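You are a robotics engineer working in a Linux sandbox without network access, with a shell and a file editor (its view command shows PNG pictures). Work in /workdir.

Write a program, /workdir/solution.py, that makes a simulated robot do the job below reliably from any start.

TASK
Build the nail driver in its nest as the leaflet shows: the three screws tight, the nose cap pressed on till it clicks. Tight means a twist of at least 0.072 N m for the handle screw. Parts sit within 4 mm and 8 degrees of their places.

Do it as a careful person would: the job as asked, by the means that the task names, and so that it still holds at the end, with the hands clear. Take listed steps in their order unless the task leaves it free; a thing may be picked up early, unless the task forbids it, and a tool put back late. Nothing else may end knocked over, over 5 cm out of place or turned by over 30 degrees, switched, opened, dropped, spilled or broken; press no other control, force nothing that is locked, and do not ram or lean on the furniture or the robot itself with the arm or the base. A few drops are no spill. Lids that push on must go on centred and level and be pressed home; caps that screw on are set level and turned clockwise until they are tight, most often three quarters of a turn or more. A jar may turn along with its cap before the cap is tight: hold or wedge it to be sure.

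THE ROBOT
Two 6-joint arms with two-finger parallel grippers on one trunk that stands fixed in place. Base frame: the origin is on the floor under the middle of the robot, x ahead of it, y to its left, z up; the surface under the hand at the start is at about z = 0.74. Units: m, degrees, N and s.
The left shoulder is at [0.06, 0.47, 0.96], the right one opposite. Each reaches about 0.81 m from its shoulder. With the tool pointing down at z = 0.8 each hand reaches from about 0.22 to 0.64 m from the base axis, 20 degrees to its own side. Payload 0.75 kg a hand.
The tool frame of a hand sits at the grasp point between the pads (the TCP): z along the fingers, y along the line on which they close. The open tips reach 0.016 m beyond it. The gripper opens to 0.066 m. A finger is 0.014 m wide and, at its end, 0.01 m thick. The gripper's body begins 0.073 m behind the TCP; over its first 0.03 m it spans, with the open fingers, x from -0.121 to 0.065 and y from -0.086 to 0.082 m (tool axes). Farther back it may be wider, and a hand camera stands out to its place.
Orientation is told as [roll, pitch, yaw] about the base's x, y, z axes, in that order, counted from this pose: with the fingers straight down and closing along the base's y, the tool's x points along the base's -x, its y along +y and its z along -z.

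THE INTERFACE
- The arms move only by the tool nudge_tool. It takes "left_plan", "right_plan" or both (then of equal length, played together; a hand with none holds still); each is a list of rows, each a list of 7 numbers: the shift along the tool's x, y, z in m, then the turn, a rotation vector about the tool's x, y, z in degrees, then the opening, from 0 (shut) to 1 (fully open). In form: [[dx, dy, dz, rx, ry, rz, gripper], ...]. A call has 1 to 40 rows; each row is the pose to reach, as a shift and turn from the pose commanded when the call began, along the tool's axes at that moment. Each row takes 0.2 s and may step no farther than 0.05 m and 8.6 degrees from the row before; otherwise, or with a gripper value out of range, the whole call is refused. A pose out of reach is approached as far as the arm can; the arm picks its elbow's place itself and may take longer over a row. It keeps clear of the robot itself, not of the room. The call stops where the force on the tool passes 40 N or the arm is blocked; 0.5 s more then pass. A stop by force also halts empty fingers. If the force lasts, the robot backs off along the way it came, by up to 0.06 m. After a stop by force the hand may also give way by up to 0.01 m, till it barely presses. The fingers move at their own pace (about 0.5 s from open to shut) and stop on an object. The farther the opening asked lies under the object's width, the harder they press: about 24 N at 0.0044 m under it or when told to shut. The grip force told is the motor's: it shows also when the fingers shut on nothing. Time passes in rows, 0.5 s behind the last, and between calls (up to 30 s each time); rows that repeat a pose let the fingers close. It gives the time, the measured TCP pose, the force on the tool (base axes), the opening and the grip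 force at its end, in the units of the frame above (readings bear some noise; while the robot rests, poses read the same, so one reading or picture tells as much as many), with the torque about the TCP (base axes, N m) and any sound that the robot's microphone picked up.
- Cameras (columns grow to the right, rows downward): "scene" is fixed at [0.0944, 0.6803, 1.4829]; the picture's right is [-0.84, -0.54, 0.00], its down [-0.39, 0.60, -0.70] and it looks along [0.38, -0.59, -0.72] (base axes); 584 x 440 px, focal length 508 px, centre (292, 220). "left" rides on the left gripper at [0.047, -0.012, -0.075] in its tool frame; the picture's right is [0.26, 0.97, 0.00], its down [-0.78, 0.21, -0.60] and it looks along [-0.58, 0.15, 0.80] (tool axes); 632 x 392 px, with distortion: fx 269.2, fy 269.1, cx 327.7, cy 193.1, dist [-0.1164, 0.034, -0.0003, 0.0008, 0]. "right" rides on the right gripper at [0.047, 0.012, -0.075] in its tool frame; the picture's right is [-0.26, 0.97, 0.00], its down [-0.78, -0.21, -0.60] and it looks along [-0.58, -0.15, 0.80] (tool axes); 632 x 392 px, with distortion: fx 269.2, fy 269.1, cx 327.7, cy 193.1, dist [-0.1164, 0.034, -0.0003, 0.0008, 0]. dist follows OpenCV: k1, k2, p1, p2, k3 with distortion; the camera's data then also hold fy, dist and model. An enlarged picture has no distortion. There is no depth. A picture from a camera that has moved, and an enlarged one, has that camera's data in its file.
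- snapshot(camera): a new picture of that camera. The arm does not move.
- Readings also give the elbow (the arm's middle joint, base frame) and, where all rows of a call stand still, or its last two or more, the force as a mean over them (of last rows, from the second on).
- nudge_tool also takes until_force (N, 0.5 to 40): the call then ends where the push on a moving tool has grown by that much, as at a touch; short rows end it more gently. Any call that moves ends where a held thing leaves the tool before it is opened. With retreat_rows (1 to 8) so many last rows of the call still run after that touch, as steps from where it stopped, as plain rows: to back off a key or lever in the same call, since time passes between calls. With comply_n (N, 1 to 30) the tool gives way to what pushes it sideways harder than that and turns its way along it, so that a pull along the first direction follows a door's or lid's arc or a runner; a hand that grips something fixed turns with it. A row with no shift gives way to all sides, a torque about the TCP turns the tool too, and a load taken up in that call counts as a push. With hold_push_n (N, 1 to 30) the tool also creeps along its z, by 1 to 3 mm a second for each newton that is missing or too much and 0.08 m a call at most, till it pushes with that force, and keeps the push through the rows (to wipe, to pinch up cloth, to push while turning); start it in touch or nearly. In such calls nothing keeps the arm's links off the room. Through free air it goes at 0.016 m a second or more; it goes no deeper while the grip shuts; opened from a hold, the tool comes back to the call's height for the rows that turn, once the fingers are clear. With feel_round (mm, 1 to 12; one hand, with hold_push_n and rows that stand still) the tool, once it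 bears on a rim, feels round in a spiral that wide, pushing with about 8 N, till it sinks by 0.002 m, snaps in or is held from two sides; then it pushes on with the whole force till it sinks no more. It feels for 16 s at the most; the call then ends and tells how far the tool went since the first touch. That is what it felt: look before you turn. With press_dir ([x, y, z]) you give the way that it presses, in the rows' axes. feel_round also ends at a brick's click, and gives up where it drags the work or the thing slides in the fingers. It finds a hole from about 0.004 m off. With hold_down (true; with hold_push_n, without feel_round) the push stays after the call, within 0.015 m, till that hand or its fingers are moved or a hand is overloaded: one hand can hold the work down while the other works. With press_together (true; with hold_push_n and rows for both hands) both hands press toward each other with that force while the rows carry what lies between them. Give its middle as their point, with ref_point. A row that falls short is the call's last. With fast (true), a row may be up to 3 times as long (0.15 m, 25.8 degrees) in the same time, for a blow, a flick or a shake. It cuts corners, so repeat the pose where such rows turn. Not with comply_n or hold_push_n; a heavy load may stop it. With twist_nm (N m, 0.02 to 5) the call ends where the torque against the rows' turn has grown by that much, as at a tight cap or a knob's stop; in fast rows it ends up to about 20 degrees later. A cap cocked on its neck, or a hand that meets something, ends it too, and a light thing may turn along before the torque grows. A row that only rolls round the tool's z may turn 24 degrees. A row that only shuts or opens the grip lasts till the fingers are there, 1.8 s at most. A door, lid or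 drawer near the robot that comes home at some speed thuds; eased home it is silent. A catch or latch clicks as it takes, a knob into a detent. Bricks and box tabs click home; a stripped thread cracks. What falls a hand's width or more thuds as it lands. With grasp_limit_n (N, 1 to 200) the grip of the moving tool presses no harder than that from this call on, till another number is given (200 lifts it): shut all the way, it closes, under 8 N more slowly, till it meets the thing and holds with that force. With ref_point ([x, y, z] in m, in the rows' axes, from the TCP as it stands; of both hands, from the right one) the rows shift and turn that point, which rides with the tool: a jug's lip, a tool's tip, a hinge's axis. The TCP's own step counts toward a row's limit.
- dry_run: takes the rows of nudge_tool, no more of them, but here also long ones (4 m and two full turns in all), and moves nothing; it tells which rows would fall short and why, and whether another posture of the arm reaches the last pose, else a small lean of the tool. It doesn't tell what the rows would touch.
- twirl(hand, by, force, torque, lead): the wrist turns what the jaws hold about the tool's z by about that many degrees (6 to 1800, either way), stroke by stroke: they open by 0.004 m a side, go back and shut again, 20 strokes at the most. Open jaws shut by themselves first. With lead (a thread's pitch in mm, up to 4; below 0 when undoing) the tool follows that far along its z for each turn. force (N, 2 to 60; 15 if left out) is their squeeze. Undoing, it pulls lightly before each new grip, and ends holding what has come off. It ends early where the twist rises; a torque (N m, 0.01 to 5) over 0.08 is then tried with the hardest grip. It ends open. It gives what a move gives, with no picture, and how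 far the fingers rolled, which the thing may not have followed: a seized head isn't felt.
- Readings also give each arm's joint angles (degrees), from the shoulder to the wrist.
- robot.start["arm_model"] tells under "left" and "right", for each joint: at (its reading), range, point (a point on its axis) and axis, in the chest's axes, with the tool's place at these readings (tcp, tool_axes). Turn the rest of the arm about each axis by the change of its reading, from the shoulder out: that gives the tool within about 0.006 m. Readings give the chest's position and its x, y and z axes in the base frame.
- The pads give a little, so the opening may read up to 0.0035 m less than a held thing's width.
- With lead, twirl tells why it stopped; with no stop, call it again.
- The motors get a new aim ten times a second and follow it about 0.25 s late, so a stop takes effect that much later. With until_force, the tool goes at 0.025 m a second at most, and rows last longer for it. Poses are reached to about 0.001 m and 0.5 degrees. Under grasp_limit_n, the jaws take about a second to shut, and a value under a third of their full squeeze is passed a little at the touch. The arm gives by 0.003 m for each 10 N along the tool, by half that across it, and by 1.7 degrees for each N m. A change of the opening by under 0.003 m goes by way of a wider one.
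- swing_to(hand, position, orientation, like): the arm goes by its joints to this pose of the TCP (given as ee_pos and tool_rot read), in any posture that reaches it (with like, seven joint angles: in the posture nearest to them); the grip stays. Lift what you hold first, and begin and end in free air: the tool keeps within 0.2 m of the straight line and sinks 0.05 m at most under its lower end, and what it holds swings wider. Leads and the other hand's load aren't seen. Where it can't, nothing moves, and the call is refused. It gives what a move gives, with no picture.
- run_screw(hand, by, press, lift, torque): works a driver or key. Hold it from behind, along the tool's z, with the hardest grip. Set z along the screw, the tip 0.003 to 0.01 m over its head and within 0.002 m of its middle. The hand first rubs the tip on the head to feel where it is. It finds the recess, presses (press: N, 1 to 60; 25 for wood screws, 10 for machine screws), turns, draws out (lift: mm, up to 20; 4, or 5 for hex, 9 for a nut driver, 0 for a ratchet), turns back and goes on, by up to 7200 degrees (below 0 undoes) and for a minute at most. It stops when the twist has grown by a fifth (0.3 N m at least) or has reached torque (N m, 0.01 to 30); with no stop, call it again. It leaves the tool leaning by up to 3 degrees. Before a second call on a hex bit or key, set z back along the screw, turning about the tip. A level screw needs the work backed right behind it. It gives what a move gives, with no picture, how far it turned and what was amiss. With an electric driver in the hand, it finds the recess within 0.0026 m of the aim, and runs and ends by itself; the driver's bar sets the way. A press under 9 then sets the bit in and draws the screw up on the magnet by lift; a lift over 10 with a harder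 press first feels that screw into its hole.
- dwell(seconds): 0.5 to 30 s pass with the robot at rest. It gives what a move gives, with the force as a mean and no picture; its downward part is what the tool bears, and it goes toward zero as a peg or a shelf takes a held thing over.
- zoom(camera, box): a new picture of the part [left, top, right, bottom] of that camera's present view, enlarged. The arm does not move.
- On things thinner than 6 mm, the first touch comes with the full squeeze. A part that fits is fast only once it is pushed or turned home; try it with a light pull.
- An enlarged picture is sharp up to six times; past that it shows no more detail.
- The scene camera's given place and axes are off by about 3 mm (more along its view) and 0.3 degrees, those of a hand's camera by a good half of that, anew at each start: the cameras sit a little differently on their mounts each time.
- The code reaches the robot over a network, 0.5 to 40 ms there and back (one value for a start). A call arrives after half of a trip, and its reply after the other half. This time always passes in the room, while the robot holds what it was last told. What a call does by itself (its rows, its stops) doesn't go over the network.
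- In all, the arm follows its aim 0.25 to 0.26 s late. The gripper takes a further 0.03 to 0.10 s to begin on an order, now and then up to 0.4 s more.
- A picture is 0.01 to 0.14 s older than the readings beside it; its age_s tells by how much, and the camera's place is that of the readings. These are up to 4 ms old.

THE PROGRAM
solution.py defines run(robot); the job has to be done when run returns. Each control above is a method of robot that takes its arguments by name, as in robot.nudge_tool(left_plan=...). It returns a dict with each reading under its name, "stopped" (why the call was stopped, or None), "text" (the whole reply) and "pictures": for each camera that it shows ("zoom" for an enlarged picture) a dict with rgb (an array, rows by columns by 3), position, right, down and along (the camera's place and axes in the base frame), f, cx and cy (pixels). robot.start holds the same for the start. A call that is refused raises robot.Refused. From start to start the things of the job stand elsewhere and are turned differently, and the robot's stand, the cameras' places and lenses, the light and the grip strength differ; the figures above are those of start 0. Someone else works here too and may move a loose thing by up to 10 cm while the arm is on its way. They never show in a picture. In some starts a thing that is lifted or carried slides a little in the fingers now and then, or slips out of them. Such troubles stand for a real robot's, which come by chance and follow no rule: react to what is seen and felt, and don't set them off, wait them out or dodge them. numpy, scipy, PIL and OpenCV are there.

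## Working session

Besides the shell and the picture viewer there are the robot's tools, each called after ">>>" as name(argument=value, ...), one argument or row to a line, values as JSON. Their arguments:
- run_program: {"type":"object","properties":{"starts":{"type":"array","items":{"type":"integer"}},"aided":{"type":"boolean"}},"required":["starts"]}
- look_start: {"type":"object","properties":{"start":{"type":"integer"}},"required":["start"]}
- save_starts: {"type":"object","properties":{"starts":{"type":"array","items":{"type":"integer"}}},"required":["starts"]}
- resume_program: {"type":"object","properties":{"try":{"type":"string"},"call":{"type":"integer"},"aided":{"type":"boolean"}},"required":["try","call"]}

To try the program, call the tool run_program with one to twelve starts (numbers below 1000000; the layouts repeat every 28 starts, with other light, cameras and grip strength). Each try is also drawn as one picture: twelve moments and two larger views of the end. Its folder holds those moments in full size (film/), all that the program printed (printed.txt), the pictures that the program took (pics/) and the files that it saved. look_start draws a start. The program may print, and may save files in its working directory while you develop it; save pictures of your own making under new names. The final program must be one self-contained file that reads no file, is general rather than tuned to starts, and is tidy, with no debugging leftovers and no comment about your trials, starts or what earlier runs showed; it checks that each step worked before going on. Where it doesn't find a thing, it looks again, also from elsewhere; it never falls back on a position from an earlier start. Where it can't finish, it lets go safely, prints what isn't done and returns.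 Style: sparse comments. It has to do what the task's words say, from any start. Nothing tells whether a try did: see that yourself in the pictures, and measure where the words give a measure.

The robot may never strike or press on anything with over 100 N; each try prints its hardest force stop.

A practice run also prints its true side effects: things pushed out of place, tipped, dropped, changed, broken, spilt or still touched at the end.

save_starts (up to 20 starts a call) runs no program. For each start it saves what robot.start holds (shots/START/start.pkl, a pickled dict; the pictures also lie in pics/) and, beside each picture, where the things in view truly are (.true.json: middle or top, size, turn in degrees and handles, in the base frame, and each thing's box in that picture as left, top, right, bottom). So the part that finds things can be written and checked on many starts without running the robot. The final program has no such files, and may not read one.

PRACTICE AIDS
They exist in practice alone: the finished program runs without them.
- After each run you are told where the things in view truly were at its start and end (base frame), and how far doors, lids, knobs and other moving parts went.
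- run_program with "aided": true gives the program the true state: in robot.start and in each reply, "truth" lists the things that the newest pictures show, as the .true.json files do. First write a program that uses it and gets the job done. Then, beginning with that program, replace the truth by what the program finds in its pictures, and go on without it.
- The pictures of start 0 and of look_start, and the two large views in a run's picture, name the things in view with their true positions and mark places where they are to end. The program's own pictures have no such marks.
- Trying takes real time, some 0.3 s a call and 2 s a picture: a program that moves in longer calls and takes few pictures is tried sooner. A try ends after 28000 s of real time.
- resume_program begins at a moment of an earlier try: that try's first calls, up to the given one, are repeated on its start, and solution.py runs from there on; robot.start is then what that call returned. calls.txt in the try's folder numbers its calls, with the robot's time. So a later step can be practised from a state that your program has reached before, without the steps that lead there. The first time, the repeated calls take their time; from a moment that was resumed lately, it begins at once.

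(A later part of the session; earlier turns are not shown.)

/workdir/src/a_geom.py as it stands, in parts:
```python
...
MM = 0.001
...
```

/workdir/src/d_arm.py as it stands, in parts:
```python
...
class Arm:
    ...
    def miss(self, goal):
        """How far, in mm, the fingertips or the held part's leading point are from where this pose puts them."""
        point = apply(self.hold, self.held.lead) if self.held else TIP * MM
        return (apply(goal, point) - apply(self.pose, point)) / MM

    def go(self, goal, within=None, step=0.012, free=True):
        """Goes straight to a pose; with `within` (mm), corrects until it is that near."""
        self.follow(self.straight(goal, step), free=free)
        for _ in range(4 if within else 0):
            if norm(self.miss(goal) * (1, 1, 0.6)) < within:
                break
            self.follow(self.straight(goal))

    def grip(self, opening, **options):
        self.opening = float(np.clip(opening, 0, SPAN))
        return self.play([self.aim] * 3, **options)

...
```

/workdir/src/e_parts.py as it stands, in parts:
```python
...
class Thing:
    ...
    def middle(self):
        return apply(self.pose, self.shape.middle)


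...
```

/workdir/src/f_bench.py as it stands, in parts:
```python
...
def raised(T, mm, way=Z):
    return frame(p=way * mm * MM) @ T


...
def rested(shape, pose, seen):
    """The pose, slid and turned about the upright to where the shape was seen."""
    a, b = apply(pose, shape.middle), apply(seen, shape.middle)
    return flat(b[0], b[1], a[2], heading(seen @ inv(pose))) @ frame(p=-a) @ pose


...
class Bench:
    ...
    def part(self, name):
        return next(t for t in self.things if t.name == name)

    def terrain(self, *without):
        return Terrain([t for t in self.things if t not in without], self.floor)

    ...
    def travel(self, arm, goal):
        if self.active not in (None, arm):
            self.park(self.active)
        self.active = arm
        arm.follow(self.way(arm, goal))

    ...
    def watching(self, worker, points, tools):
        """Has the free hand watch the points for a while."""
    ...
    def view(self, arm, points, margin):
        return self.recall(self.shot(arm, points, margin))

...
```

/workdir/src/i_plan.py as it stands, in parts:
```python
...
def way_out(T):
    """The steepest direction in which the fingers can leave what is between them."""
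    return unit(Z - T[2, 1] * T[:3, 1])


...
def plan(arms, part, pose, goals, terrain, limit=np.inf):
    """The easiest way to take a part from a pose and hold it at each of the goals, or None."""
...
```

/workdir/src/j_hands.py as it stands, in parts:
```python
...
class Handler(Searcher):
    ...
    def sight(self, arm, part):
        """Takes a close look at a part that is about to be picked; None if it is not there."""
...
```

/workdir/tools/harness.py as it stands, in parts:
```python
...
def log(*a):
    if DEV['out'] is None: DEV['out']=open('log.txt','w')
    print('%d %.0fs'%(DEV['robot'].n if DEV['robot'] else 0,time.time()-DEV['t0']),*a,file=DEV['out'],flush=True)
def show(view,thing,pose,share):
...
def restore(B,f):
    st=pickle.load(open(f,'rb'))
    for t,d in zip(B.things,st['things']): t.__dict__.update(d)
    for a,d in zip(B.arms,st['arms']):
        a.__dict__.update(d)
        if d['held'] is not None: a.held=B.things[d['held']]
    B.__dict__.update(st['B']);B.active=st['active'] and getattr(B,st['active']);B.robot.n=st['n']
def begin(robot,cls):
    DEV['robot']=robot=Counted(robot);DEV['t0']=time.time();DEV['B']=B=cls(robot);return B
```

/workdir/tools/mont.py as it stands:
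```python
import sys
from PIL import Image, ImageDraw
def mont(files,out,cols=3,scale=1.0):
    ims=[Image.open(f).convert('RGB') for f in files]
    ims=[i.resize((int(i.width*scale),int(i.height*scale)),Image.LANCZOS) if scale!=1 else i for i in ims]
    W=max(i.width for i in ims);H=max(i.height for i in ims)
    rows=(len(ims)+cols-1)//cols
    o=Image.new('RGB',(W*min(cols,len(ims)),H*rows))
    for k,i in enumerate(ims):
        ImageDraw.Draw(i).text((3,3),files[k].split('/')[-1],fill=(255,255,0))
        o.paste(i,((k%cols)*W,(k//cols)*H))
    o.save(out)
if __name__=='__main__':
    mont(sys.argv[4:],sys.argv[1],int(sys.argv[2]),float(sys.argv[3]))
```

```bash
cd /workdir; cat src/g_survey.py src/h_search.py
```

```text
# ---------------------------------------------------------------- finding things

CELL = 0.002
GRID = np.moveaxis(np.mgrid[0.16:0.86:CELL, -0.58:0.52:CELL], 0, -1)
ROUND = range(0, 360, 12)


def placed(shape, xy, z, attitude=np.eye(4)):
    """The pose that stands a shape, in this attitude, on level z with its middle over xy."""
    low = apply(attitude, shape.corners)[:, 2].min()
    return frame(p=np.r_[xy - apply(attitude, shape.middle)[:2], z - low]) @ attitude


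def joined(*members):
    """One shape from (shape, pose) pairs."""
    return Shape([Solid(apply(T, s.corners) / MM, s.look or DARK * isinstance(shape, Spring) or None)
                  for shape, T in members for s in shape.solids])


class Survey:
    """Pictures taken from high up, laid over one another."""

    def __init__(self, bench, shots):
        self.bench = bench
        self.views = [bench.recall(shot) for shot in shots]
        self.masks = [view.clear() for view in self.views]

    def mosaic(self, z, images):
        """The mean of one image for each view, as they lie on the level z."""
        total, count = 0, 0.5
        for view, mask, image in zip(self.views, self.masks, images):
            back = inv(view.pose)
            plane = np.c_[back[:3, 1] * CELL, back[:3, 0] * CELL, apply(back, [*GRID[0, 0], z])]
            H = np.vstack([view.f * plane[:2] + np.outer(view.centre, plane[2]), plane[2]])
            laid = cv2.warpPerspective(cv2.blur(np.dstack([image * mask, mask]), (2, 2)), H, GRID.shape[1::-1],
                                       flags=cv2.WARP_INVERSE_MAP + cv2.INTER_LINEAR)
            laid *= (GRID @ back[2, :2] + back[2, 2] * z + back[2, 3] > 0)[..., None]
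            total, count = total + laid[..., 0], count + laid[..., 1]
        return total / count

    def tinted(self, look, enough):
        """For each view, how much more than the table it shows a colour."""
        images = []
        for view, mask in zip(self.views, self.masks):
            tint = np.log(view.soft) @ np.float32(look)
            uv = np.int32(view.project(level(GRID[60:-70:4, ::4].reshape(-1, 2), TABLE)))
            u, v = uv[((uv >= 0) & (uv < view.size)).all(axis=1)].T
            table = (mask * (1 - self.plate(view)))[v, u] > 0
            tint -= np.median(tint[v, u][table]) if table.sum() > 10 else np.inf
            images.append(np.float32(np.clip(tint / enough, -0.3, 1)))
        return images

    def plate(self, view):
        nest = self.bench.nest.pose
        return view.covered([] if nest is None else [(NEST.solids[0], inv(view.pose) @ nest)])

    def specks(self):
        """For each view, where something small is greyer than the wood round it, or unlike the nest's plate."""
        images, band = [], np.ones((11, 11))
        for view, grey in zip(self.views, self.tinted(GREY, 0.35)):
            wide = 2 * int(0.011 * view.f / (view.pose[2, 3] - TABLE)) + 1
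            odd = np.log(view.soft / (cv2.medianBlur(view.rgb, wide) + np.float32(10)))
            on_wood = np.minimum(odd @ np.float32(GREY) / 0.35, grey) * (1 - cv2.dilate(self.plate(view), band))
            images.append(np.clip(on_wood + 2 * norm(odd, axis=2) * cv2.erode(self.plate(view), band) - 0.15, 0, 1))
        return images

    def spots(self, images, heights, size, count):
        """The places where a patch about `size` mm wide, at these heights over the table, stands out most."""
        mosaic, sigma = np.mean([self.mosaic(TABLE + h * MM, images) for h in heights], axis=0), size * MM / CELL / 3
        n = 2 * int(size) + 9
        mosaic -= np.maximum(*[cv2.morphologyEx(mosaic, cv2.MORPH_OPEN, np.ones(line)) for line in ((1, n), (n, 1))])
        merit = cv2.GaussianBlur(mosaic, (0, 0), sigma) - 0.9 * cv2.GaussianBlur(mosaic, (0, 0), 2.5 * sigma)
        peaks = (merit > 0.01) & (merit == cv2.dilate(merit, np.ones((2 * int(sigma) + 5,) * 2))) & self.bench.on_table(GRID)
        order = np.argsort(-merit[peaks])[:count]
        self.merits = merit[peaks][order]
        return GRID[peaks][order]

    def best_views(self, shape, pose, count):
        """The views that show most of the shape, the nearer ones first."""
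        seen = np.array([v.sees(shape, pose) for v in self.views])
        far = np.array([norm(v.pose[:3, 3] - apply(pose, shape.middle)) for v in self.views])
        return [k for k in np.argsort(far - seen)[:count] if seen[k] > 0.3]

    def examine(self, shape, poses, reach, doubt=(1, 0.2)):
        """Tries the poses in the views that show them best; gives how well the shape shows, and where."""
        views, best = [self.views[k] for k in self.best_views(shape, poses[0], 4)], (0, None)
        for lead in views[:2]:
            pixels = reach * MM * lead.f / norm(lead.pose[:3, 3] - apply(poses[0], shape.middle))
            pose, start = lead.search(shape, poses, pixels)
            seen = lead.fit(shape, pose, loose(shape, pose, reach, 8), max(5, pixels / 8), start)[0]
            pose, shares, places = rested(shape, pose, seen), [], []
            for view in views:
                cov = loose(shape, pose, 2, 2) + unsure(view, pose, *doubt)
                seen, _, share = view.track(shape, [pose], cov, 4 * doubt[0])
                shares.append(share * min(1, 2 * view.sees(shape, pose)))
                places.append(untwist(inv(pose) @ seen))
            score = sum(sorted(shares)[-3:]) / max(2.5, len(shares[:3]))
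            if score > best[0]:
                best = score, rested(shape, pose, pose @ twist(np.average(places, 0, np.array(shares) ** 4 + 1e-9)))
            if score > 0.8:
                break
        return best

    def best(self, shape, groups, reach, enough=0.6, **options):
        """The pose at which the shape shows best among these groups of poses; None if it shows at none."""
        found = enough, None
        for poses in groups:
            found = max(found, self.examine(shape, poses, reach, **options), key=lambda f: f[0])
            if found[0] > 0.8:
                break
        self.score = found[0]
        return found[1]

    def table_edge(self):
        floor = np.median(self.mosaic(TABLE, self.tinted(GREY, 0.4)), axis=1) > 0.4
        return GRID[np.argmin(floor), 0, 0]

    def find_nest(self):
        spots = self.spots(self.tinted(GREY, 0.5), [6], 170, 5)
        poses = (placed(NEST, xy, TABLE + 0.005, turn(Z, -90)) for xy in spots)
        pose = self.best(NEST, (turned(NEST, T, range(-12, 13, 6)) for T in poses), 80, 0.7, doubt=(10, 3))
        return None if pose is None else flat(*pose[:2, 3], TABLE + PLATE, heading(pose))

    def find_leaflet(self):
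        white = (self.mosaic(TABLE, self.tinted(GREY, 0.5)) > 0.5) & (GRID[..., 0] > self.bench.nest.middle[0] + 0.1)
        _, labels, stats, _ = cv2.connectedComponentsWithStats(cv2.morphologyEx(np.uint8(white), cv2.MORPH_OPEN, np.ones((3, 3))))
        groups = []
        for label in 1 + np.argsort(-stats[1:, cv2.CC_STAT_AREA])[:2]:
            points = GRID[labels == label]
            y = np.mean(np.percentile(points[:, 1], (3, 97)))
            x = points[abs(points[:, 1] - y) < 0.03, 0].min(initial=1)
            groups.append([flat(x, y, TABLE, a * DEG) for a in range(-24, 25, 3)])
        return self.best(LEAFLET, groups, 90, 0.5)

    def find_driver(self):
        """The electric screwdriver, as it stands in its block."""
        shape = joined((self.bench.part('driver').shape, np.eye(4)), (RACK, np.eye(4)))
        spots = self.spots(self.tinted(GREEN, 0.6), [130, 170, 210], 42, 3)
        return self.best(shape, ([flat(*xy, TABLE + 0.006, a * DEG) for a in range(0, 360, 8)] for xy in spots), 25, 0.5)

    def find_board(self):
        """The board, by the parts that still lie in their cradles."""
        parts = [p for p in self.bench.parts if p.cradle is not None and p.cradled]
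        shape = joined((Shape(BOARD.solids[:1]), np.eye(4)), *[(p.shape, p.cradle) for p in parts])
        anchor = max(parts, key=lambda p: p.name == 'ram')
        spots = self.spots(self.tinted(anchor.look, 0.6), [17], 20, 8)
        back = frame(p=-anchor.cradle[:3, 3] * (1, 1, 0))
        return self.best(shape, ([flat(*xy, TABLE, a * DEG) @ back for a in range(0, 360, 8)] for xy in spots), 20, 0.45)

    def find_stand(self):
        spots = self.spots(self.tinted((.8, .4, -.6), 0.4), [21], 60, 6)
        return self.best(STAND, (turned(STAND, placed(STAND, xy, TABLE), range(0, 360, 8)) for xy in spots), 60, 0.6)

    def candidates(self, part, count):
        """Where a loose part may be, in any way that it can rest: groups of poses, the likeliest first."""
        terrain, groups = self.bench.terrain(part), []
        images = self.specks() if part.look is ANY else self.tinted(part.look, 0.6)
        for attitude, angles in part.rests:
            *sides, height = np.ptp(apply(attitude, part.shape.corners), axis=0) / MM
            heights = [0.45 * height, 0.7 * height, height] if height > 25 else [0.7 * height]
            for xy, merit in zip(self.spots(images, heights, 0.8 * np.sqrt(np.prod(sides)), count), self.merits):
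                ground = terrain.at(terrain.exact, xy)
                ground = ground if ground < TABLE + 0.009 else TABLE
                groups.append((merit, turned(part.shape, placed(part.shape, xy, ground, attitude), angles)))
        groups.sort(key=lambda g: -g[0])
        self.merits = [g[0] for g in groups]
        return [poses for _, poses in groups]

    def find_part(self, part):
        return self.best(part.shape, self.candidates(part, 5), 8 + 0.25 * np.ptp(part.shape.corners) / MM, 0.6)

class Searcher(Bench):
    """Looks round the table."""

    def shoot(self, arm, point, distance, choice=400, points=None, margin=20):
        """Goes to look at a point and takes a shot; None if the arm cannot get a view of it."""
        pose = self.vantage(arm, np.asarray(point), distance, choice)
        if pose is None:
            return None
        arm.opening = SPAN
        self.travel(arm, pose)
        return self.shot(arm, points, margin)

    def nearer(self, point):
        return min(self.arms, key=lambda a: norm(a.shoulder - point) - 0.04 * (a is self.active))

    def overview(self, jog=0.0):
        spots = [(x + jog, y + jog, TABLE) for k, y in enumerate(np.arange(0.36, -0.5, -0.16))
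                 for x in (0.32, 0.48, 0.64)[::(-1) ** k]] + [(0.52, -0.45 + jog, 0.85), (0.45, -0.3 + jog, 0.85)]
        shots = [self.shoot(self.left if y > -0.03 else self.right, (x, y, z), 0.39) for x, y, z in spots]
        return [shot for shot in shots if shot]

    def first_look(self):
        """Calibrates the cameras and the arms, and finds everything."""
        for arm in self.arms:
            arm.settle()
        self.park(self.right)
        driver = self.part('driver')
        for jog in (0, 0.05, -0.05):
            self.shots += self.overview(jog)
            for arm in self.arms:
                self.find_fingers(arm, self.shots)
            survey = Survey(self, self.shots)
            if self.nest.pose is None:
                self.edge = survey.table_edge()
                self.nest.pose = survey.find_nest()
            if self.nest.pose is None:
                continue
            for k in survey.best_views(NEST, self.nest.pose, 12):
                self.sight_nest(self.shots[k])
            survey = Survey(self, self.shots)
            self.leaflet.pose, driver.pose = survey.find_leaflet(), survey.find_driver()
            if self.leaflet.pose is not None and driver.pose is not None:
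                break
        if self.nest.pose is None or driver.pose is None:
            raise Failed('the nest or the screwdriver was not found')
        if self.leaflet.pose is None:
            self.leaflet.pose = flat(self.nest.middle[0] + 0.25, self.nest.middle[1], TABLE, 0)
        self.rack.pose, self.floor = driver.pose, TABLE + 0.09
        for arm in (self.right, self.left):
            self.tune(arm)
        self.take_stock(self.shots)
        self.floor = TABLE + 0.04

    def tune(self, arm):
        """Finishes an arm's calibration with near views of the nest."""
        for distance in np.linspace(0.28, 0.19, 6):
            shot = self.shoot(arm, self.nest.middle, distance, 12, apply(self.nest.pose, NEST.corners), 15)
            if shot:
                self.shots.append(shot)
                self.sight_nest(shot)

    def take_stock(self, shots):
        """Finds all that is missing in these shots."""
        if self.rack.pose is None or self.part('driver').pose is None:
            self.rack.pose = self.part('driver').pose = Survey(self, shots).find_driver()
        if self.board.pose is None and any(p.cradled for p in self.parts):
            self.board.pose = Survey(self, shots).find_board()
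        for part in self.parts:
            if part.pose is None and part.cradled:
                part.pose = None if self.board.pose is None else self.board.pose @ part.cradle
            elif part.pose is None and part.name not in ('screw', 'driver'):
                part.pose = Survey(self, shots).find_part(part)
        if self.stand.pose is None:
            self.stand.pose = Survey(self, shots).find_stand()
        missing = [p for p in self.parts if p.name == 'screw' and p.pose is None]
        for poses in Survey(self, shots).candidates(missing[0], 7) if missing else ():
            middle = apply(poses[0], missing[0].shape.middle)
            if all(p.pose is None or norm(p.middle - middle) > 0.02 for p in self.parts if p.name == 'screw'):
                missing[0].pose = self.inspect(missing[0], middle)
                missing = [p for p in missing if p.pose is None]
                if not missing:
                    break

    def inspect(self, part, point):
        """Looks closely for a small part round a point."""
        arm = self.nearer(point)
        shots = [self.shoot(arm, point, 0.2, choice, point[None], 45) for choice in (200, 8, 8)]
        survey = Survey(self, [shot for shot in shots if shot])
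        groups = [g for g in survey.candidates(part, 3) if norm(apply(g[0], part.shape.middle) - point) < 0.03] if survey.views else []
        pose = survey.best(part.shape, groups, 4, 0.62)
        log('inspect', point / MM, len(groups), survey.score if groups else 0)
        return pose
```

```bash
cd /workdir; cat src/i_plan.py src/j_hands.py; cat tools/harness.py tools/dev.py tools/sdev.py tools/vdev.py tools/ed.py tools/build.sh
```

```text
# ---------------------------------------------------------------- choosing grasps

Stance = namedtuple('Stance', 'cost tool spin gap lift')
Move = namedtuple('Move', 'cost arm grasp pick places')


def way_out(T):
    """The steepest direction in which the fingers can leave what is between them."""
    return unit(Z - T[2, 1] * T[:3, 1])


def stance(arm, pose, spins, grasp, terrain, gaps, drop=0.0):
    """The easiest way for an arm to have a part in this grasp at this pose, or up to `drop` mm over it."""
    tools = pose @ spins @ grasp.pose
    costs, best = arm.strain(tools), None
    for k in np.argsort(costs)[:np.isfinite(costs).sum()]:
        if best and best.cost < costs[k]:
            break
        T = tools[k]
        if not (arm.reaches(T, 4) and arm.reaches(raised(T, 45), 2)):
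            continue
        for gap in gaps:
            lift = max(terrain.finger_lift(raised(T, h, way_out(T)), grasp.width + 2 * gap) for h in (0, 8, 20)) + 1
            cost = costs[k] + 0.3 * (gaps[0] - gap) + 0.25 * max(lift, 0)
            if lift <= drop and (not best or cost < best.cost) and terrain.body_lift(arm, raised(T, max(lift, 0))) < 0:
                best = Stance(cost, T, spins[k], gap, max(lift, 0))
    return best


def estimates(arm, part, pose, spins):
    """For each grasp, the least strain of holding the part at this pose."""
    return arm.strain((pose @ spins)[:, None] @ np.array([g.pose for g in part.grasps])).min(axis=0)


def plan(arms, part, pose, goals, terrain, limit=np.inf):
    """The easiest way to take a part from a pose and hold it at each of the goals, or None."""
    options, best = [], None
    for arm in arms:
        least = estimates(arm, part, pose, part.spins) + sum(estimates(arm, part, goal, part.plays) for goal in goals)
        options += [(cost + g.cost, arm, g) for cost, g in zip(least, part.grasps)]
    for least, arm, grasp in sorted(options, key=lambda o: o[0]):
        if least >= limit:
            break
        stances = [stance(arm, pose, part.spins, grasp, terrain, (min(6, (SPAN - grasp.width) / 2), 3))]
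        for goal in goals:
            stances.append(stances[-1] and stance(arm, goal, part.plays, grasp, terrain, (3,), part.drop))
        if stances[-1] and grasp.cost + sum(s.cost for s in stances) < limit:
            limit = grasp.cost + sum(s.cost for s in stances)
            best = Move(limit, arm, grasp, stances[0], stances[1:])
    return best

# ---------------------------------------------------------------- moving parts

TIPS = frame(p=TIP * MM)


class Handler(Searcher):
    """Picks parts up and sets them in place, by sight."""

    def drift(self, view, anchors):
        """The correction of the hand's pose that the things in view ask for, and the camera's covariance after it."""
        camera, cov = view.pose, spread(2.5, 0.6)
        for things, reach in ((anchors, 9), (anchors[1:], 1))[:len(anchors)]:
            first = things[0]
            group, T = Group([(t.shape, inv(first.pose) @ t.pose) for t in things]), inv(camera) @ first.pose
            prior = carried(T, cov) + loose(group, first.pose, 0.3, 0.15)
            seen, seen_cov, share = view.track(group, [view.pose @ T], prior, reach)
            show(view, Thing(first.name, group), seen, share)
            if share > 0.45:
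                T = inv(view.pose) @ seen
                camera, cov = first.pose @ inv(T), carried(inv(T), seen_cov)
        return camera @ inv(view.pose), cov

    def locate(self, arm, anchors=(), doubt=1.0):
        """Updates how the part lies in the fingers; gives the correction of the hand's pose."""
        part, hand = arm.held, arm.pose
        points = apply(hand @ arm.hold, part.shape.corners)
        own = self.view(arm, points, 30)
        drift, own_cov = self.drift(own, anchors)
        pose = hand @ arm.hold
        cov = carried(inv(TIPS) @ arm.hold, spread(np.array([2, 0.5, 2]) * doubt, np.array([1.5, 4, 1.5]) * doubt))
        poses = [hand @ TIPS @ turn(Y, a * doubt) @ inv(TIPS) @ arm.hold for a in (0, -4, 4, -8, 8)]
        seen, seen_cov, share = own.track(part.shape, poses, cov, 3 * doubt)
        show(own, part, seen, share)
        shares = [share]
        if share > 0.45:
            pose, cov = seen, seen_cov
        if self.watcher:
            side = self.view(self.watcher, points[norm(points - apply(pose, part.lead), axis=1) < 0.1], 35)
            side_drift, side_cov = self.drift(side, anchors)
            there = inv(side_drift) @ drift
            cov = 2 * cov + carried(inv(own.pose) @ pose, own_cov) + carried(inv(side.pose) @ there @ pose, side_cov)
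            seen, _, share = side.track(part.shape, [there @ pose], cov, 1 + 3 * doubt)
            show(side, part, seen, share)
            shares.append(share)
            if share > 0.45:
                pose = inv(there) @ seen
        DEV['held'] = np.array(shares), untwist(inv(hand @ TIPS) @ pose @ inv(arm.hold) @ TIPS) / U6
        arm.hold = inv(hand) @ pose
        return drift

    def sight(self, arm, part):
        """Takes a close look at a part that is about to be picked; None if it is not there."""
        view = self.view(arm, apply(part.pose, part.shape.corners), 25)
        if part.cradled:
            drift = self.drift(view, [self.board])[0]
            poses, reach = [inv(drift) @ part.pose], 3
            cov = spread([1.5, 0.7, 0.5], [0.1, 0.5, 0.7])
        else:
            poses, reach = turned(part.shape, part.pose, (0, -5, 5)), 8
            cov = loose(part.shape, part.pose, 4, 4) + unsure(view, part.pose, 0.7, 0.2)
        seen, _, share = view.track(part.shape, poses, cov, reach)
        show(view, part, seen, share)
        log('sight', part.name, '%.2f' % share, untwist(inv(part.pose) @ seen) / U6)
        return seen if share > 0.4 else None

    def pick(self, part, move, lift=25):
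        arm, grasp, stance = move.arm, move.grasp, move.pick
        arm.opening = grasp.width + 2 * stance.gap
        terrain, way = self.terrain(), way_out(stance.tool)
        height = next((h for h in range(35, 200, 5) if terrain.flight_lift(arm, raised(stance.tool, h, way)) < 0), 200)
        self.travel(arm, raised(stance.tool, height, way))
        seen = self.sight(arm, part)
        if seen is None:
            raise Lost(part)
        pose = rested(part.shape, part.pose, seen)
        tool = pose @ stance.spin @ grasp.pose
        arm.go(raised(tool, 16, way), 1.2)
        arm.go(tool, 1.2, 0.005)
        miss = arm.miss(tool)
        arm.grip(0)
        log('pick miss', miss, 'width %.1f' % arm.width)
        if not grasp.width - 5 < arm.width < grasp.width + 2:
            arm.grip(grasp.width + 2 * stance.gap)
            arm.go(raised(tool, height, way))
            raise Lost(part)
        hold = inv(arm.pose) @ pose @ stance.spin
        hold = shift(y=-(hold @ grasp.pose)[1, 3] / MM) @ hold
        arm.take(part, hold)
        part.pose, part.cradled = None, False
        arm.go(raised(arm.pose, lift))
        self.locate(arm)
        log('lifted', *DEV['held'])

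    def align(self, arm, target, anchors, back, within=0.9):
        """Brings the held part to a pose by sight; gives the way from true poses to the hand's own there."""
        for _ in range(5):
            arm.go(back @ target @ inv(arm.hold), within)
            back = inv(self.locate(arm, anchors, 0.5))
            miss = arm.miss(back @ target @ inv(arm.hold))
            log('align', miss @ self.nest.pose[:3, :3], *DEV['held'])
            if norm(miss * (1, 1, 0.4)) < within:
                break
        return back

    def release(self, arm, pose):
        part, way = arm.held, way_out(arm.pose)
        arm.let_go(3)
        part.pose = pose
        if self.watcher: show(self.view(self.watcher, apply(pose, part.shape.corners), 35), part, pose, arm.width)
        arm.go(raised(arm.pose, 35, way), step=0.007)

    def insert(self, part, move, goal, anchors):
        """Lowers the held part along its route, and starts over where it catches on something."""
        arm, place = move.arm, move.places[0]
        route = [raised(raised(goal @ place.spin, x, self.nest.pose[:3, 0]), max(z, place.lift)) for x, z in part.route]
        tools = [T @ inv(arm.hold) for T in (raised(route[0], 8), route[-1], raised(route[0], 35))]
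        self.travel(arm, tools[0])
        points = apply(route[0], part.lead) + np.outer((2, 8), Z * MM)
        with self.watching(arm, points, tools):
            back = inv(self.locate(arm, anchors))
            log('over', self.watcher and self.watcher.name, *DEV['held'])
            for attempt in range(8):
                back = self.align(arm, route[0], anchors, back)
                for target in route[1:]:
                    arm.go(back @ target @ inv(arm.hold), step=0.004, free=False)
                    back = inv(self.locate(arm, anchors, 0.5))
                    high = (apply(arm.pose @ arm.hold, part.shape.corners) - apply(back @ target, part.shape.corners))[:, 2] / MM
                    log('step', arm.miss(back @ target @ inv(arm.hold)) @ self.nest.pose[:3, :3], 'high %.1f %.1f' % (high.min(), high.max()), *DEV['held'])
                    if high.max() > 3:
                        arm.go(raised(arm.pose, (route[0][2, 3] - target[2, 3]) / MM - high.min()))
                        break
                else:
                    break
            self.release(arm, goal)
            return self.check([a for a in (arm, self.watcher) if a], part, anchors)

    def check(self, arms, part, anchors):
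        """Where a part that was just set down lies."""
        pose, cov = part.pose, carried(frame(p=-part.shape.middle), spread(2, 3))
        for arm in arms:
            view = self.view(arm, apply(part.pose, part.shape.corners), 35)
            drift, camera_cov = self.drift(view, anchors)
            prior = cov + carried(inv(view.pose) @ inv(drift) @ pose, camera_cov)
            seen, seen_cov, share = view.track(part.shape, [inv(drift) @ pose], prior, 5)
            show(view, part, seen, share)
            if share > 0.45:
                pose, cov = drift @ seen, 2 * seen_cov
            log('check', part.name, '%.2f' % share, untwist(inv(part.pose) @ pose) / U6)
        return pose

# ---- development harness
import pickle, os, time, traceback
np.set_printoptions(precision=2,suppress=True,linewidth=200)
U6=np.r_[[MM]*3,[DEG]*3]
class Counted:
    def __init__(s,r): s.r,s.n,s.start,s.truth,s.t=r,0,r.start,[],0;s.Refused=r.Refused;s.start={**pickle.load(open('/workdir/shots/0/start.pkl','rb')),**r.start}
    def __getattr__(s,name):
        f=getattr(s.r,name)
        def g(**k):
            out=f(**k);s.n+=1;s.t=out.get('time',s.t);s.last=out
            if out.get('truth') and out.get('pictures'): s.truth=out['truth']
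            return out
        return g
DEV=dict(robot=None,view=None,im=None,k=0,t0=time.time(),out=None)
def log(*a):
    if DEV['out'] is None: DEV['out']=open('log.txt','w')
    print('%d %.0fs'%(DEV['robot'].n if DEV['robot'] else 0,time.time()-DEV['t0']),*a,file=DEV['out'],flush=True)
def show(view,thing,pose,share):
    if not hasattr(view,'dev'):
        view.dev=D={};D['k']=0;DEV['i']=DEV.get('i',0)+1;D['name']='v%04d_%03d'%(DEV['robot'].n,DEV['i'])
        D['im']=np.clip(view.rgb*float(min(2.2,110/np.median(view.rgb[...,0]))),0,255).astype(np.uint8)
        D['rec']=dict(rgb=cv2.imencode('.png',view.rgb)[1],f=view.f,centre=view.centre,pose=view.pose,fits=[],
            blockers=[(next((t.name for t in DEV['B'].things if t.shape is s),99. if s is PALM else float(abs(s.solids[0].corners[:,1]).min()*2000-.2)),view.pose@inv(b)) for s,b,_,_ in view.blockers])
    D=view.dev;im=D['im'];col=[(0,255,0),(0,255,255),(255,255,0),(255,0,255)][D['k']%4];D['k']+=1
    for p in view.edges(thing.shape,inv(view.pose)@pose,4)[1]: im[int(round(p[1])),int(round(p[0]))]=col
    cv2.putText(im,'%s %.2f'%(thing.name,share),(3,14+14*D['k']),0,.45,col,1)
    cv2.imwrite(D['name']+'.png',im[...,::-1]);D['rec']['fits'].append((thing.name,pose,share));pickle.dump(D['rec'],open(D['name']+'.pkl','wb'))
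def checkpoint(B,name):
    st=dict(things=[{k:v for k,v in t.__dict__.items() if k in('pose','fitted','cradled','state')} for t in B.things],
      arms=[{k:(B.things.index(v) if k=='held' and v else v) for k,v in a.__dict__.items() if k!='robot'} for a in B.arms],
      B={k:v for k,v in B.__dict__.items() if k in('floor','edge','random','memo')},active=B.active and B.active.name,n=B.robot.n)
    pickle.dump(st,open('state_%s.pkl'%name,'wb'));log('CHECKPOINT',name)
def restore(B,f):
    st=pickle.load(open(f,'rb'))
    for t,d in zip(B.things,st['things']): t.__dict__.update(d)
    for a,d in zip(B.arms,st['arms']):
        a.__dict__.update(d)
        if d['held'] is not None: a.held=B.things[d['held']]
    B.__dict__.update(st['B']);B.active=st['active'] and getattr(B,st['active']);B.robot.n=st['n']
def begin(robot,cls):
    DEV['robot']=robot=Counted(robot);DEV['t0']=time.time();DEV['B']=B=cls(robot);return B
import sys,time,pickle,glob; sys.path.insert(0,'/workdir/tools'); sys.path.insert(0,'/workdir/src')
from viz import save,grid,ortho
from scipy.spatial import cKDTree
for f in sorted(glob.glob('/workdir/src/[a-y]_*.py')): exec(compile(open(f).read(),f,'exec'))
np.set_printoptions(precision=2,suppress=True,linewidth=200)
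U6=np.r_[[MM]*3,[DEG]*3]
def draw(v,shape,pose,col=(0,255,0),im=None,gain=None,gap=3):
    if im is None:
        gain=gain or min(2.5,130/np.median(v.rgb[...,0]))
        im=np.clip(v.rgb*float(gain),0,255).astype(np.uint8)
    _,uv,n,_=v.edges(shape,inv(v.pose)@pose,gap)
    for p in uv: im[int(round(p[1])),int(round(p[0]))]=col
    return im
def campose(p): return frame(Rotation.from_matrix(np.array([p['right'],p['down'],p['along']]).T).as_matrix(),p['position'])
def bundle(make,par,items,rounds=6,sig=2.0,wide=(4,2),fixed=()):
    """items: [view,pose,prior pose,cov,*args]; refines dict par of make(par,*args)"""
    keys=[k for k in par if k not in fixed];par=dict(par);p0=np.array([par[k] for k in keys],float)
    for w in np.geomspace(*wide,rounds):
        A=np.eye(len(keys))/sig**2;b=(p0-[par[k] for k in keys])/sig**2;gs=[];cache={}
        for it in items:
            v,T,prior,cov=it[:4];a=tuple(it[4:])
            if a not in cache: cache[a]=[make(par,*a)]+[make({**par,k:par[k]+.05},*a) for k in keys]
            S=cache[a][0]
            T,_,g=v.fit(S,prior,cov,w,T);it[1]=T;gs.append(g);C=inv(v.pose)@T
            P,uv,n,looks=v.edges(S,C)
            if len(P)<8: continue
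            off=np.arange(-w-1,w+1.01,.25);s=v.strength(uv,n,looks,off)
            k=np.argmax(np.sqrt(np.maximum(s,0))*np.exp(-(off/w/1.5)**2)*(s>=np.roll(s,1,1))*(s>np.roll(s,-1,1)),1);miss=off[k]
            wt=np.clip((s[np.arange(len(k)),k]-.02)/.08,0,1)/(1+(miss/(.5*w))**2)**2/2
            seen=apply(C,P);sl=np.c_[n,-np.sum(n*seen[:,:2],1)/seen[:,2]]*v.f/seen[:,2:]@C[:3,:3];J=np.c_[sl,np.cross(P,sl)]
            def dist(S2):
                _,u2,n2,_=v.edges(S2,C,1.5);d,i=cKDTree(np.c_[u2,8*n2]).query(np.c_[uv,8*n]);return np.where(d<3,np.sum((u2[i]-uv)*n2[i],1),np.nan)
            d0=dist(S);K=np.nan_to_num(np.array([(dist(S2)-d0)/.05 for S2 in cache[a][1:]]).T)
            K=np.clip(K,-2*v.f*MM/seen[:,2:],2*v.f*MM/seen[:,2:])
            W=inv(cov);Ip=W+J.T@(wt[:,None]*J);JK=J.T@(wt[:,None]*K);rp=J.T@(wt*miss)-W@untwist(inv(prior)@T)
            A+=K.T@(wt[:,None]*K)-JK.T@np.linalg.solve(Ip,JK);b+=K.T@(wt*miss)-JK.T@np.linalg.solve(Ip,rp)
        d=np.clip(np.linalg.solve(A,b),-1,1)
        for k,x in zip(keys,d): par[k]+=x
        print('good %.3f step %.2f'%(np.mean(gs),abs(d).max()))
    print(' '.join('%s=%.2f(%.2f)'%(k,par[k],s) for k,s in zip(keys,np.sqrt(np.diag(inv(A))))))
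    return par
import json
def truth(s):
    out={}
    for f in glob.glob(f'/workdir/shots/{s}/pics/*.true.json'):
        for t in json.load(open(f))['things']:
            L=out.setdefault(t['name'],[])
            if not any(np.allclose(t['centre'],u['centre']) for u in L): L.append(t)
    return out
def mkview(l,w=66):
    v=View(dict(rgb=l[4],f=l[5],cx=l[6][0]+.5,cy=l[6][1]+.5),l[7],[(fingers(w),l[8])]);return v
def aspic(v): return dict(rgb=v.rgb,f=v.f,cx=v.centre[0]+.5,cy=v.centre[1]+.5,position=v.pose[:3,3],right=v.pose[:3,0],down=v.pose[:3,1],along=v.pose[:3,2])
def sideview(v,c,ax,xr,yr,s,g=5,gain=1.6):
    ey=unit(np.cross(ax,c-v.pose[:3,3]));return ortho(aspic(v),c,ax,ey,xr,yr,s=s,grid=g,gain=gain)
exec(open('/workdir/tools/dev.py').read())
class Stub:
    def __init__(s): s.start=pickle.load(open('/workdir/shots/0/start.pkl','rb'))
LOGS={int(f.split('start')[1].split('/')[0]):f for f in sorted(glob.glob('/workdir/runs/01[34]_start*/log.pkl'))}
def load(s):
    log=pickle.load(open(LOGS[s],'rb'));B=Bench(Stub());T={}
    for l in log:
        a=getattr(B,l['arm']);a.mount=l['mount'];p=l['pic']
        if p['rgb'].ndim<3: p['rgb']=cv2.imdecode(p['rgb'],1)
        B.shots.append(Shot(a,l['angles'],l['width'],p))
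        for t in l['truth']:
            L=T.setdefault(t['name'],[])
            if not any(np.allclose(t['centre'],u['centre'],atol=.003) for u in L): L.append(t)
    return B,T
def truenest(T):
    st=T['striker stand'][0]['centre'] if 'striker stand' in T else T['rusty striker'][0]['centre']
    return flat(st[0]+.02,st[1]-.515,.746,-np.pi/2)
def calibrated(s):
    B,T=load(s);f='/tmp/cal%d.pkl'%s
    import os
    if not os.path.exists(f):
        Survey(B).find_nest();pickle.dump((B.left.offsets,B.right.offsets,B.nest.pose),open(f,'wb'))
    B.left.offsets,B.right.offsets,B.nest.pose=pickle.load(open(f,'rb'));return B,T
def picture(S,z):
    return np.dstack([S.mosaic(z,[v.soft[...,c]-10 for v in S.views]) for c in range(3)])[::-1,::-1]
def truepose(t,name):
    c=np.array(t['centre']);y=t.get('yaw',0)*DEG
    if 'half' in name: return flat(c[0],c[1],TABLE,y)@shift(-75,42.5)
    return flat(*c,y)
exec(open('/workdir/tools/sdev.py').read())
BB=Bench(Stub())
def loadview(f):
    r=pickle.load(open(f,'rb'));bl=[]
    for n,T in r['blockers']:
        bl.append((BB.part(n).shape if isinstance(n,str) else (PALM if n>70 else fingers(n)),T))
    v=View(dict(rgb=cv2.imdecode(r['rgb'],1),f=r['f'],cx=r['centre'][0]+.5,cy=r['centre'][1]+.5),r['pose'],bl)
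    v.rec=r;return v
def sub(f,a,b,n=1):
    p='/workdir/src/'+f;s=open(p).read();assert a in s,(f,a);open(p,'w').write(s.replace(a,b,n))
def between(f,a,b,new):
    p='/workdir/src/'+f;s=open(p).read();i=s.index(a);j=s.index(b,i) if b else len(s);open(p,'w').write(s[:i]+new+s[j:])
#!/bin/sh
cd /workdir; cat src/[a-y]_*.py "$@" > solution.py; python3 -m py_compile solution.py
```

View /workdir/start0/pics/000_scene.png

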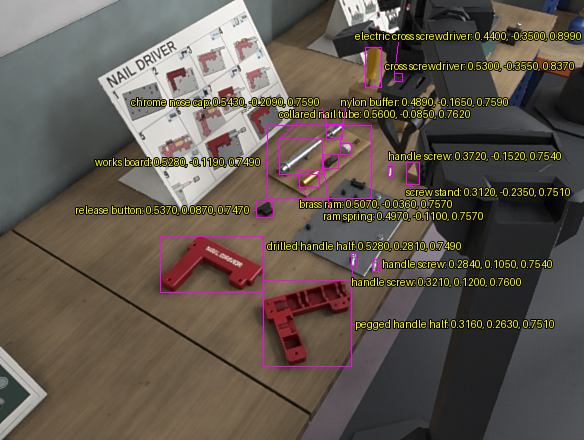

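```bash
cd /workdir; ls; ls runs; ls runs/019_start3 | tail -30; tail -30 runs/019_start3/log.txt; grep CHECKP runs/019_start3/log.txt; cat shots/0/pics/*scene.true.json | head -c 3500
```

```text
__pycache__
pics
runs
shots
solution.py
src
start0
tools
003_start1
004_start0
005_start15
005_start20
005_start5
006_start0
007_start0
008_start0
008_start6
009_start0
010_start0
011_start0
012_start0
013_start28
014_start29
014_start30
014_start31
014_start32
014_start35
014_start36
014_start39
014_start43
014_start44
014_start49
014_start52
014_start55
015_start3
016_start3
017_start3
018_start3
019_start3
v0302_088.pkl
v0302_088.png
v0304_089.pkl
v0304_089.png
v0305_090.pkl
v0305_090.png
v0308_091.pkl
v0308_091.png
v0309_092.pkl
v0309_092.png
v0313_093.pkl
v0313_093.png
v0314_094.pkl
v0314_094.png
v0316_095.pkl
v0316_095.png
v0317_096.pkl
v0317_096.png
v0319_097.pkl
v0319_097.png
v0320_098.pkl
v0320_098.png
v0322_099.pkl
v0322_099.png
v0324_100.pkl
v0324_100.png
v0325_101.pkl
v0325_101.png
v0328_102.pkl
v0328_102.png
286 414s check ram 0.85 [-0.58 -0.93  0.41  0.82  0.05  0.03]
287 416s TRUTH [([0.461, -0.032, 0.763], 90, -180.0)]
287 416s CHECKPOINT ram
287 417s PLAN ram spring ('right', 1.28, 6, 1.4, array([ 0.26,  0.09, -0.96]))
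289 418s sight ram spring 0.55 [-2.35 -0.28 -0.18  0.01 -0.08 -0.33]
296 424s pick miss [-0.14 -0.73 -1.06] width 16.7
298 426s lifted [0.48] [-2.39 -0.01  0.07 -0.15 -9.    0.46]
302 435s over left [0.49 0.43] [ 1.61 -0.15  0.17  0.2   8.5  -0.69]
305 438s align [0.28 0.38 3.5 ] [0.5  0.51] [-0.44 -0.08  2.98  0.29  4.71 -0.55]
309 443s align [-0.8  -0.73  1.72] [0.52 0.52] [-0.73 -0.07  0.74  0.04 -2.28  0.17]
314 451s align [ 0.76  0.25 -0.26] [0.48 0.53] [ 0.75  0.06 -1.37 -0.3  -0.15  0.49]
317 455s step [0.16 0.03 1.45] high -1.9 -1.0 [0.47 0.47] [ 0.1  -0.15  0.07 -0.03  1.18 -0.07]
320 461s step [-1.33 -0.72 -0.43] high 0.3 0.6 [0.44 0.4 ] [-0.  0.  0.  0. -0.  0.]
324 465s check ram spring 0.49 [ 0.73 -0.28  0.35 -0.12  1.67  0.86]
325 466s check ram spring 0.50 [ 0.92  0.16 -0.02 -0.78  0.22  0.76]
326 469s TRUTH [([0.462, 0.012, 0.763], 90, 0.0)]
326 469s CHECKPOINT ram_spring
326 470s PLAN button spring ('right', 1.69, 6, 3.6, array([-0.25, -0.17, -0.95]))
328 474s sight button spring 0.88 [ 0.15 -0.95  0.16 -0.14  0.24 -0.44]
332 478s pick miss [ 0.11  0.66 -0.44] width 0.0
334 479s Traceback (most recent call last):
  File "solution.py", line 1565, in run
    seen=put(B,part,(B.nest.pose if part is half else half.pose)@part.home,[B.nest]+[half]*(part is not half))
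  File "solution.py", line 1555, in put
    B.pick(part,move);seen=B.insert(part,move,goal,anchors)
    ~~~~~~^^^^^^^^^^^
  File "solution.py", line 1444, in pick
    raise Lost(part)
<run_path>.Lost: <<run_path>.Part object at 0x7f361fd327b0>

90 151s CHECKPOINT looked
136 214s CHECKPOINT pegged_half
161 255s CHECKPOINT tube
250 365s CHECKPOINT buffer
287 416s CHECKPOINT ram
326 469s CHECKPOINT ram_spring
{"time_s": 0.0, "things": [{"name": "pegged handle half", "centre": [0.316, 0.263, 0.751], "size": [0.15, 0.125, 0.022], "yaw": -130.0, "tilt": 0, "foot_top_z": [0.74, 0.762], "box": [263, 280, 351, 366]}, {"name": "collared nail tube", "centre": [0.56, -0.085, 0.762], "size": [0.026, 0.026, 0.135], "yaw": -8.0, "tilt": 90, "foot_top_z": [0.746, 0.778], "box": [279, 139, 322, 174]}, {"name": "brass ram", "centre": [0.507, -0.036, 0.757], "size": [0.018, 0.018, 0.053], "yaw": -8.0, "tilt": 90, "foot_top_z": [0.747, 0.767], "box": [299, 170, 319, 187]}, {"name": "ram spring", "centre": [0.497, -0.11, 0.757], "size": [0.018, 0.018, 0.036], "yaw": -8.0, "tilt": 90, "foot_top_z": [0.747, 0.766], "box": [323, 154, 338, 168]}, {"name": "nylon buffer", "centre": [0.489, -0.165, 0.759], "size": [0.022, 0.022, 0.014], "yaw": -8.0, "tilt": 90, "foot_top_z": [0.747, 0.771], "box": [340, 143, 351, 154]}, {"name": "release button", "centre": [0.537, 0.087, 0.747], "size": [0.024, 0.032, 0.014], "yaw": 162.0, "tilt": 0, "foot_top_z": [0.74, 0.754], "box": [256, 201, 273, 217]}, {"name": "button spring", "centre": [0.483, -0.209, 0.752], "size": [0.009, 0.009, 0.016], "yaw": -8.0, "tilt": 90, "foot_top_z": [0.747, 0.758]}, {"name": "drilled handle half", "centre": [0.528, 0.281, 0.749], "size": [0.15, 0.125, 0.017], "yaw": -180.0, "tilt": 0, "foot_top_z": [0.74, 0.757], "box": [160, 236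, 263, 292]}, {"name": "handle screw", "centre": [0.321, 0.12, 0.76], "size": [0.009, 0.009, 0.029], "yaw": -27.0, "tilt": 0, "foot_top_z": [0.746, 0.775], "box": [351, 253, 356, 266]}, {"name": "handle screw", "centre": [0.284, 0.105, 0.754], "size": [0.009, 0.009, 0.029], "yaw": -112.0, "tilt": 0, "foot_top_z": [0.74, 0.769], "box": [372, 259, 378, 271]}, {"name": "handle screw", "centre": [0.372, -0.152, 0.754], "size": [0.009, 0.009, 0.029], "yaw": -112.0, "tilt": 0, "foot_top_z": [0.74, 0.769], "box": [388, 165, 393, 176]}, {"name": "chrome nose cap", "centre": [0.543, -0.209, 0.759], "size": [0.022, 0.022, 0.034], "yaw": -8.0, "tilt": 90, "foot_top_z": [0.747, 0.771], "box": [326, 124, 342, 139]}, {"name": "electric cross screwdriver", "centre": [0.44, -0.35, 0.899], "size": [0.042, 0.042, 0.134], "yaw": -94.0, "tilt": 0, "foot_top_z": [0.832, 0.966], "box": [394, 73, 402, 81]}, {"name": "screw stand", "centre": [0.312, -0.235, 0.751], "size": [0.15, 0.048, 0.022], "yaw": -90.0, "tilt": 0, "foot_top_z": [0.74, 0.762], "box": [406, 162, 419, 184]}, {"name": "cross screwdriver", "centre": [0.53, -0.355, 0.837], "size": [0.031, 0.027, 0.183], "yaw": -94.0, "tilt": 1, "foot_top_z": [0.746, 0.929], "box": [365, 47, 381, 87]}, {"name": "works board", "centre": [0.528, -0.119, 0.749], "size": [0.24, 0.112, 0.018], "yaw": -98.0, "tilt": 0, "foot_top_z": [0.74, 0.758], "box": [267, 125, 371, 198]}]}
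```

```bash
cd /workdir; python3 tools/mont.py /tmp/m.png 2 1.0 runs/019_start3/v0328_102.png runs/019_start3/v0325_101.png; ls runs/019_start3/pics | tail -5; ls runs/019_start3/film
```

```text
362_zoom.png
363_zoom.json
363_zoom.png
367_zoom.json
367_zoom.png
00_0s.png
01_27s.png
02_49s.png
03_76s.png
04_115s.png
05_144s.png
06_207s.png
07_249s.png
08_314s.png
09_387s.png
10_456s.png
11_554s.png
```

View /tmp/m.png

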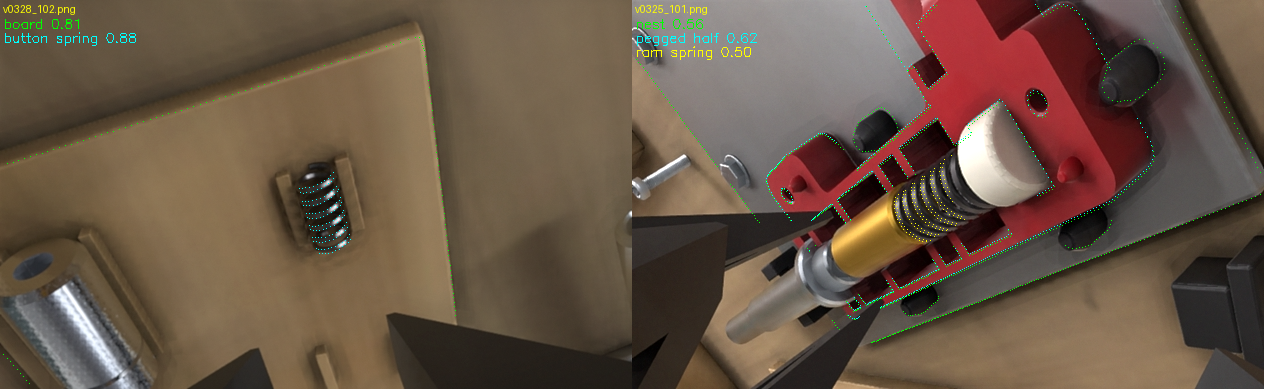

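```bash
cd /workdir; cat > /tmp/x4.py <<'EOF'
def tr(B,name): return [(t['centre'],t.get('tilt'),t.get('yaw')) for t in B.robot.truth if name in t['name']]
def run(robot):
    B=begin(robot,Handler)
    try:
        restore(B,'/workdir/runs/019_start3/state_ram_spring.pkl')
        half=B.parts[0];part=B.parts[5]
        move=plan(B.arms,part,part.pose,[half.pose@part.home],B.terrain(part))
        arm,grasp,stance=move.arm,move.grasp,move.pick
        arm.opening=grasp.width+2*stance.gap
        way=way_out(stance.tool)
        B.travel(arm,raised(stance.tool,35,way))
        seen=B.sight(arm,part)
        pose=rested(part.shape,part.pose,seen);tool=pose@stance.spin@grasp.pose
        with B.watching(arm,part.middle+np.outer((0,3),Z*MM),[tool,raised(tool,35)]):
            def look(tag):
                for a in (arm,B.watcher):
                    v=B.view(a,part.middle[None],14)
                    show(v,part,part.pose,arm.width)
                log(tag,arm.width,arm.miss(tool),tr(B,'button spring'),B.robot.last.get('right_ft_force'))
            arm.go(raised(tool,16,way),1.2)
            B.sight(arm,part)
            arm.go(tool,1.2,0.005)
            B.sight(arm,part)
            look('down')
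            arm.grip(11);look('11')
            arm.grip(7.5);look('7.5')
            arm.grip(4);look('4')
            arm.grip(0);look('0')
    except Exception:
        log(traceback.format_exc())
EOF
tools/build.sh tools/harness.py /tmp/x4.py
```

```text
(no output)
```

>>> resume_program(
  try="019_start3",
  call=326,
  aided=true,
)

```text
start 3: the program ran to its end; ended at 551 s after 8 calls; force stops 0; side effects: none; picture: runs/020_start3/film.png
truly, at the start (base frame, m): pegged handle half middle [0.374, 0.23, 0.751], turned -128.0 degrees; collared nail tube middle [0.611, -0.11, 0.762], turned -14.0 degrees; brass ram middle [0.564, -0.056, 0.757], turned -15.0 degrees; ram spring middle [0.545, -0.128, 0.757], turned -15.0 degrees; nylon buffer middle [0.531, -0.181, 0.759], turned -15.0 degrees; release button middle [0.521, 0.062, 0.747], turned -110.0 degrees; button spring middle [0.52, -0.225, 0.752], turned -15.0 degrees; drilled handle half middle [0.588, 0.219, 0.749], turned -161.0 degrees; handle screw middle [0.631, -0.311, 0.754], turned -4.0 degrees; handle screw middle [0.372, -0.297, 0.754], turned 69.0 degrees; handle screw middle [0.391, -0.17, 0.754], turned -54.0 degrees; chrome nose cap middle [0.58, -0.231, 0.759], turned -14.0 degrees; electric cross screwdriver middle [0.437, -0.372, 0.899], turned -90.0 degrees; way bar (green end pushed in: it drives in; red: o middle [0.433, -0.372, 0.848], slid to 0.005 (shut -0.005, open 0.005); cross screwdriver middle [0.527, -0.372, 0.837], turned -90.0 degrees; screw stand middle [0.345, -0.276, 0.751], turned -92.0 degrees
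truly, at the end (base frame, m): pegged handle half middle [0.42, -0.01, 0.757], turned -90.0 degrees; collared nail tube middle [0.463, -0.127, 0.763], turned -179.0 degrees; brass ram middle [0.462, -0.033, 0.763], turned -180.0 degrees; ram spring middle [0.462, 0.013, 0.763], turned 0.0 degrees; nylon buffer middle [0.462, 0.04, 0.763], turned -180.0 degrees; release button middle [0.521, 0.062, 0.747], turned -110.0 degrees; button spring middle [0.521, -0.224, 0.753], turned -15.0 degrees; drilled handle half middle [0.588, 0.219, 0.749], turned -161.0 degrees; handle screw middle [0.631, -0.311, 0.754], turned -4.0 degrees; handle screw middle [0.372, -0.297, 0.754], turned 69.0 degrees; handle screw middle [0.391, -0.17, 0.754], turned -54.0 degrees; chrome nose cap middle [0.582, -0.231, 0.759], turned 164.0 degrees; works board middle [0.576, -0.139, 0.749], turned -105.0 degrees; screwdriver block middle [0.483, -0.372, 0.775], turned -90.0 degrees; cross screwdriver middle [0.527, -0.372, 0.837], turned -90.0 degrees; screw stand middle [0.345, -0.276, 0.751], turned -92.0 degrees
truly, parts that move: way bar (green end pushed in: it drives in; red: o slides from -5 (shut) to 5 (open) mm: 5 at the start, 5 to 5 on the way, 5 at the end
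```

```bash
cd /workdir; cat runs/020_start3/log.txt; ls runs/020_start3
```

```text
328 12s sight button spring 0.77 [-1.42 -0.41  2.56  0.03  0.25 -0.61]
331 15s sight button spring 0.72 [-2.39 -0.56  1.73  0.19  0.24 -0.16]
333 17s sight button spring 0.61 [-2.18 -0.47  1.91 -0.15  0.31 -0.29]
334 18s Traceback (most recent call last):
  File "solution.py", line 1574, in run
    look('down')
    ~~~~^^^^^^^^
  File "solution.py", line 1567, in look
    v=B.view(a,part.middle[None],14)
  File "solution.py", line 990, in view
    return self.recall(self.shot(arm, points, margin))
                       ~~~~~~~~~^^^^^^^^^^^^^^^^^^^^^
  File "solution.py", line 975, in shot
    camera = arm.pose @ arm.mount
             ^^^^^^^^
AttributeError: 'NoneType' object has no attribute 'pose'

calls.txt
film
film.png
log.txt
pics
printed.txt
solution.py
v0328_001.pkl
v0328_001.png
v0331_002.pkl
v0331_002.png
v0333_003.pkl
v0333_003.png
v0334_004.pkl
v0334_004.png
```

```bash
cd /workdir; python3 tools/mont.py /tmp/m.png 2 1.0 runs/020_start3/v03*.png
```

```text
(no output)
```

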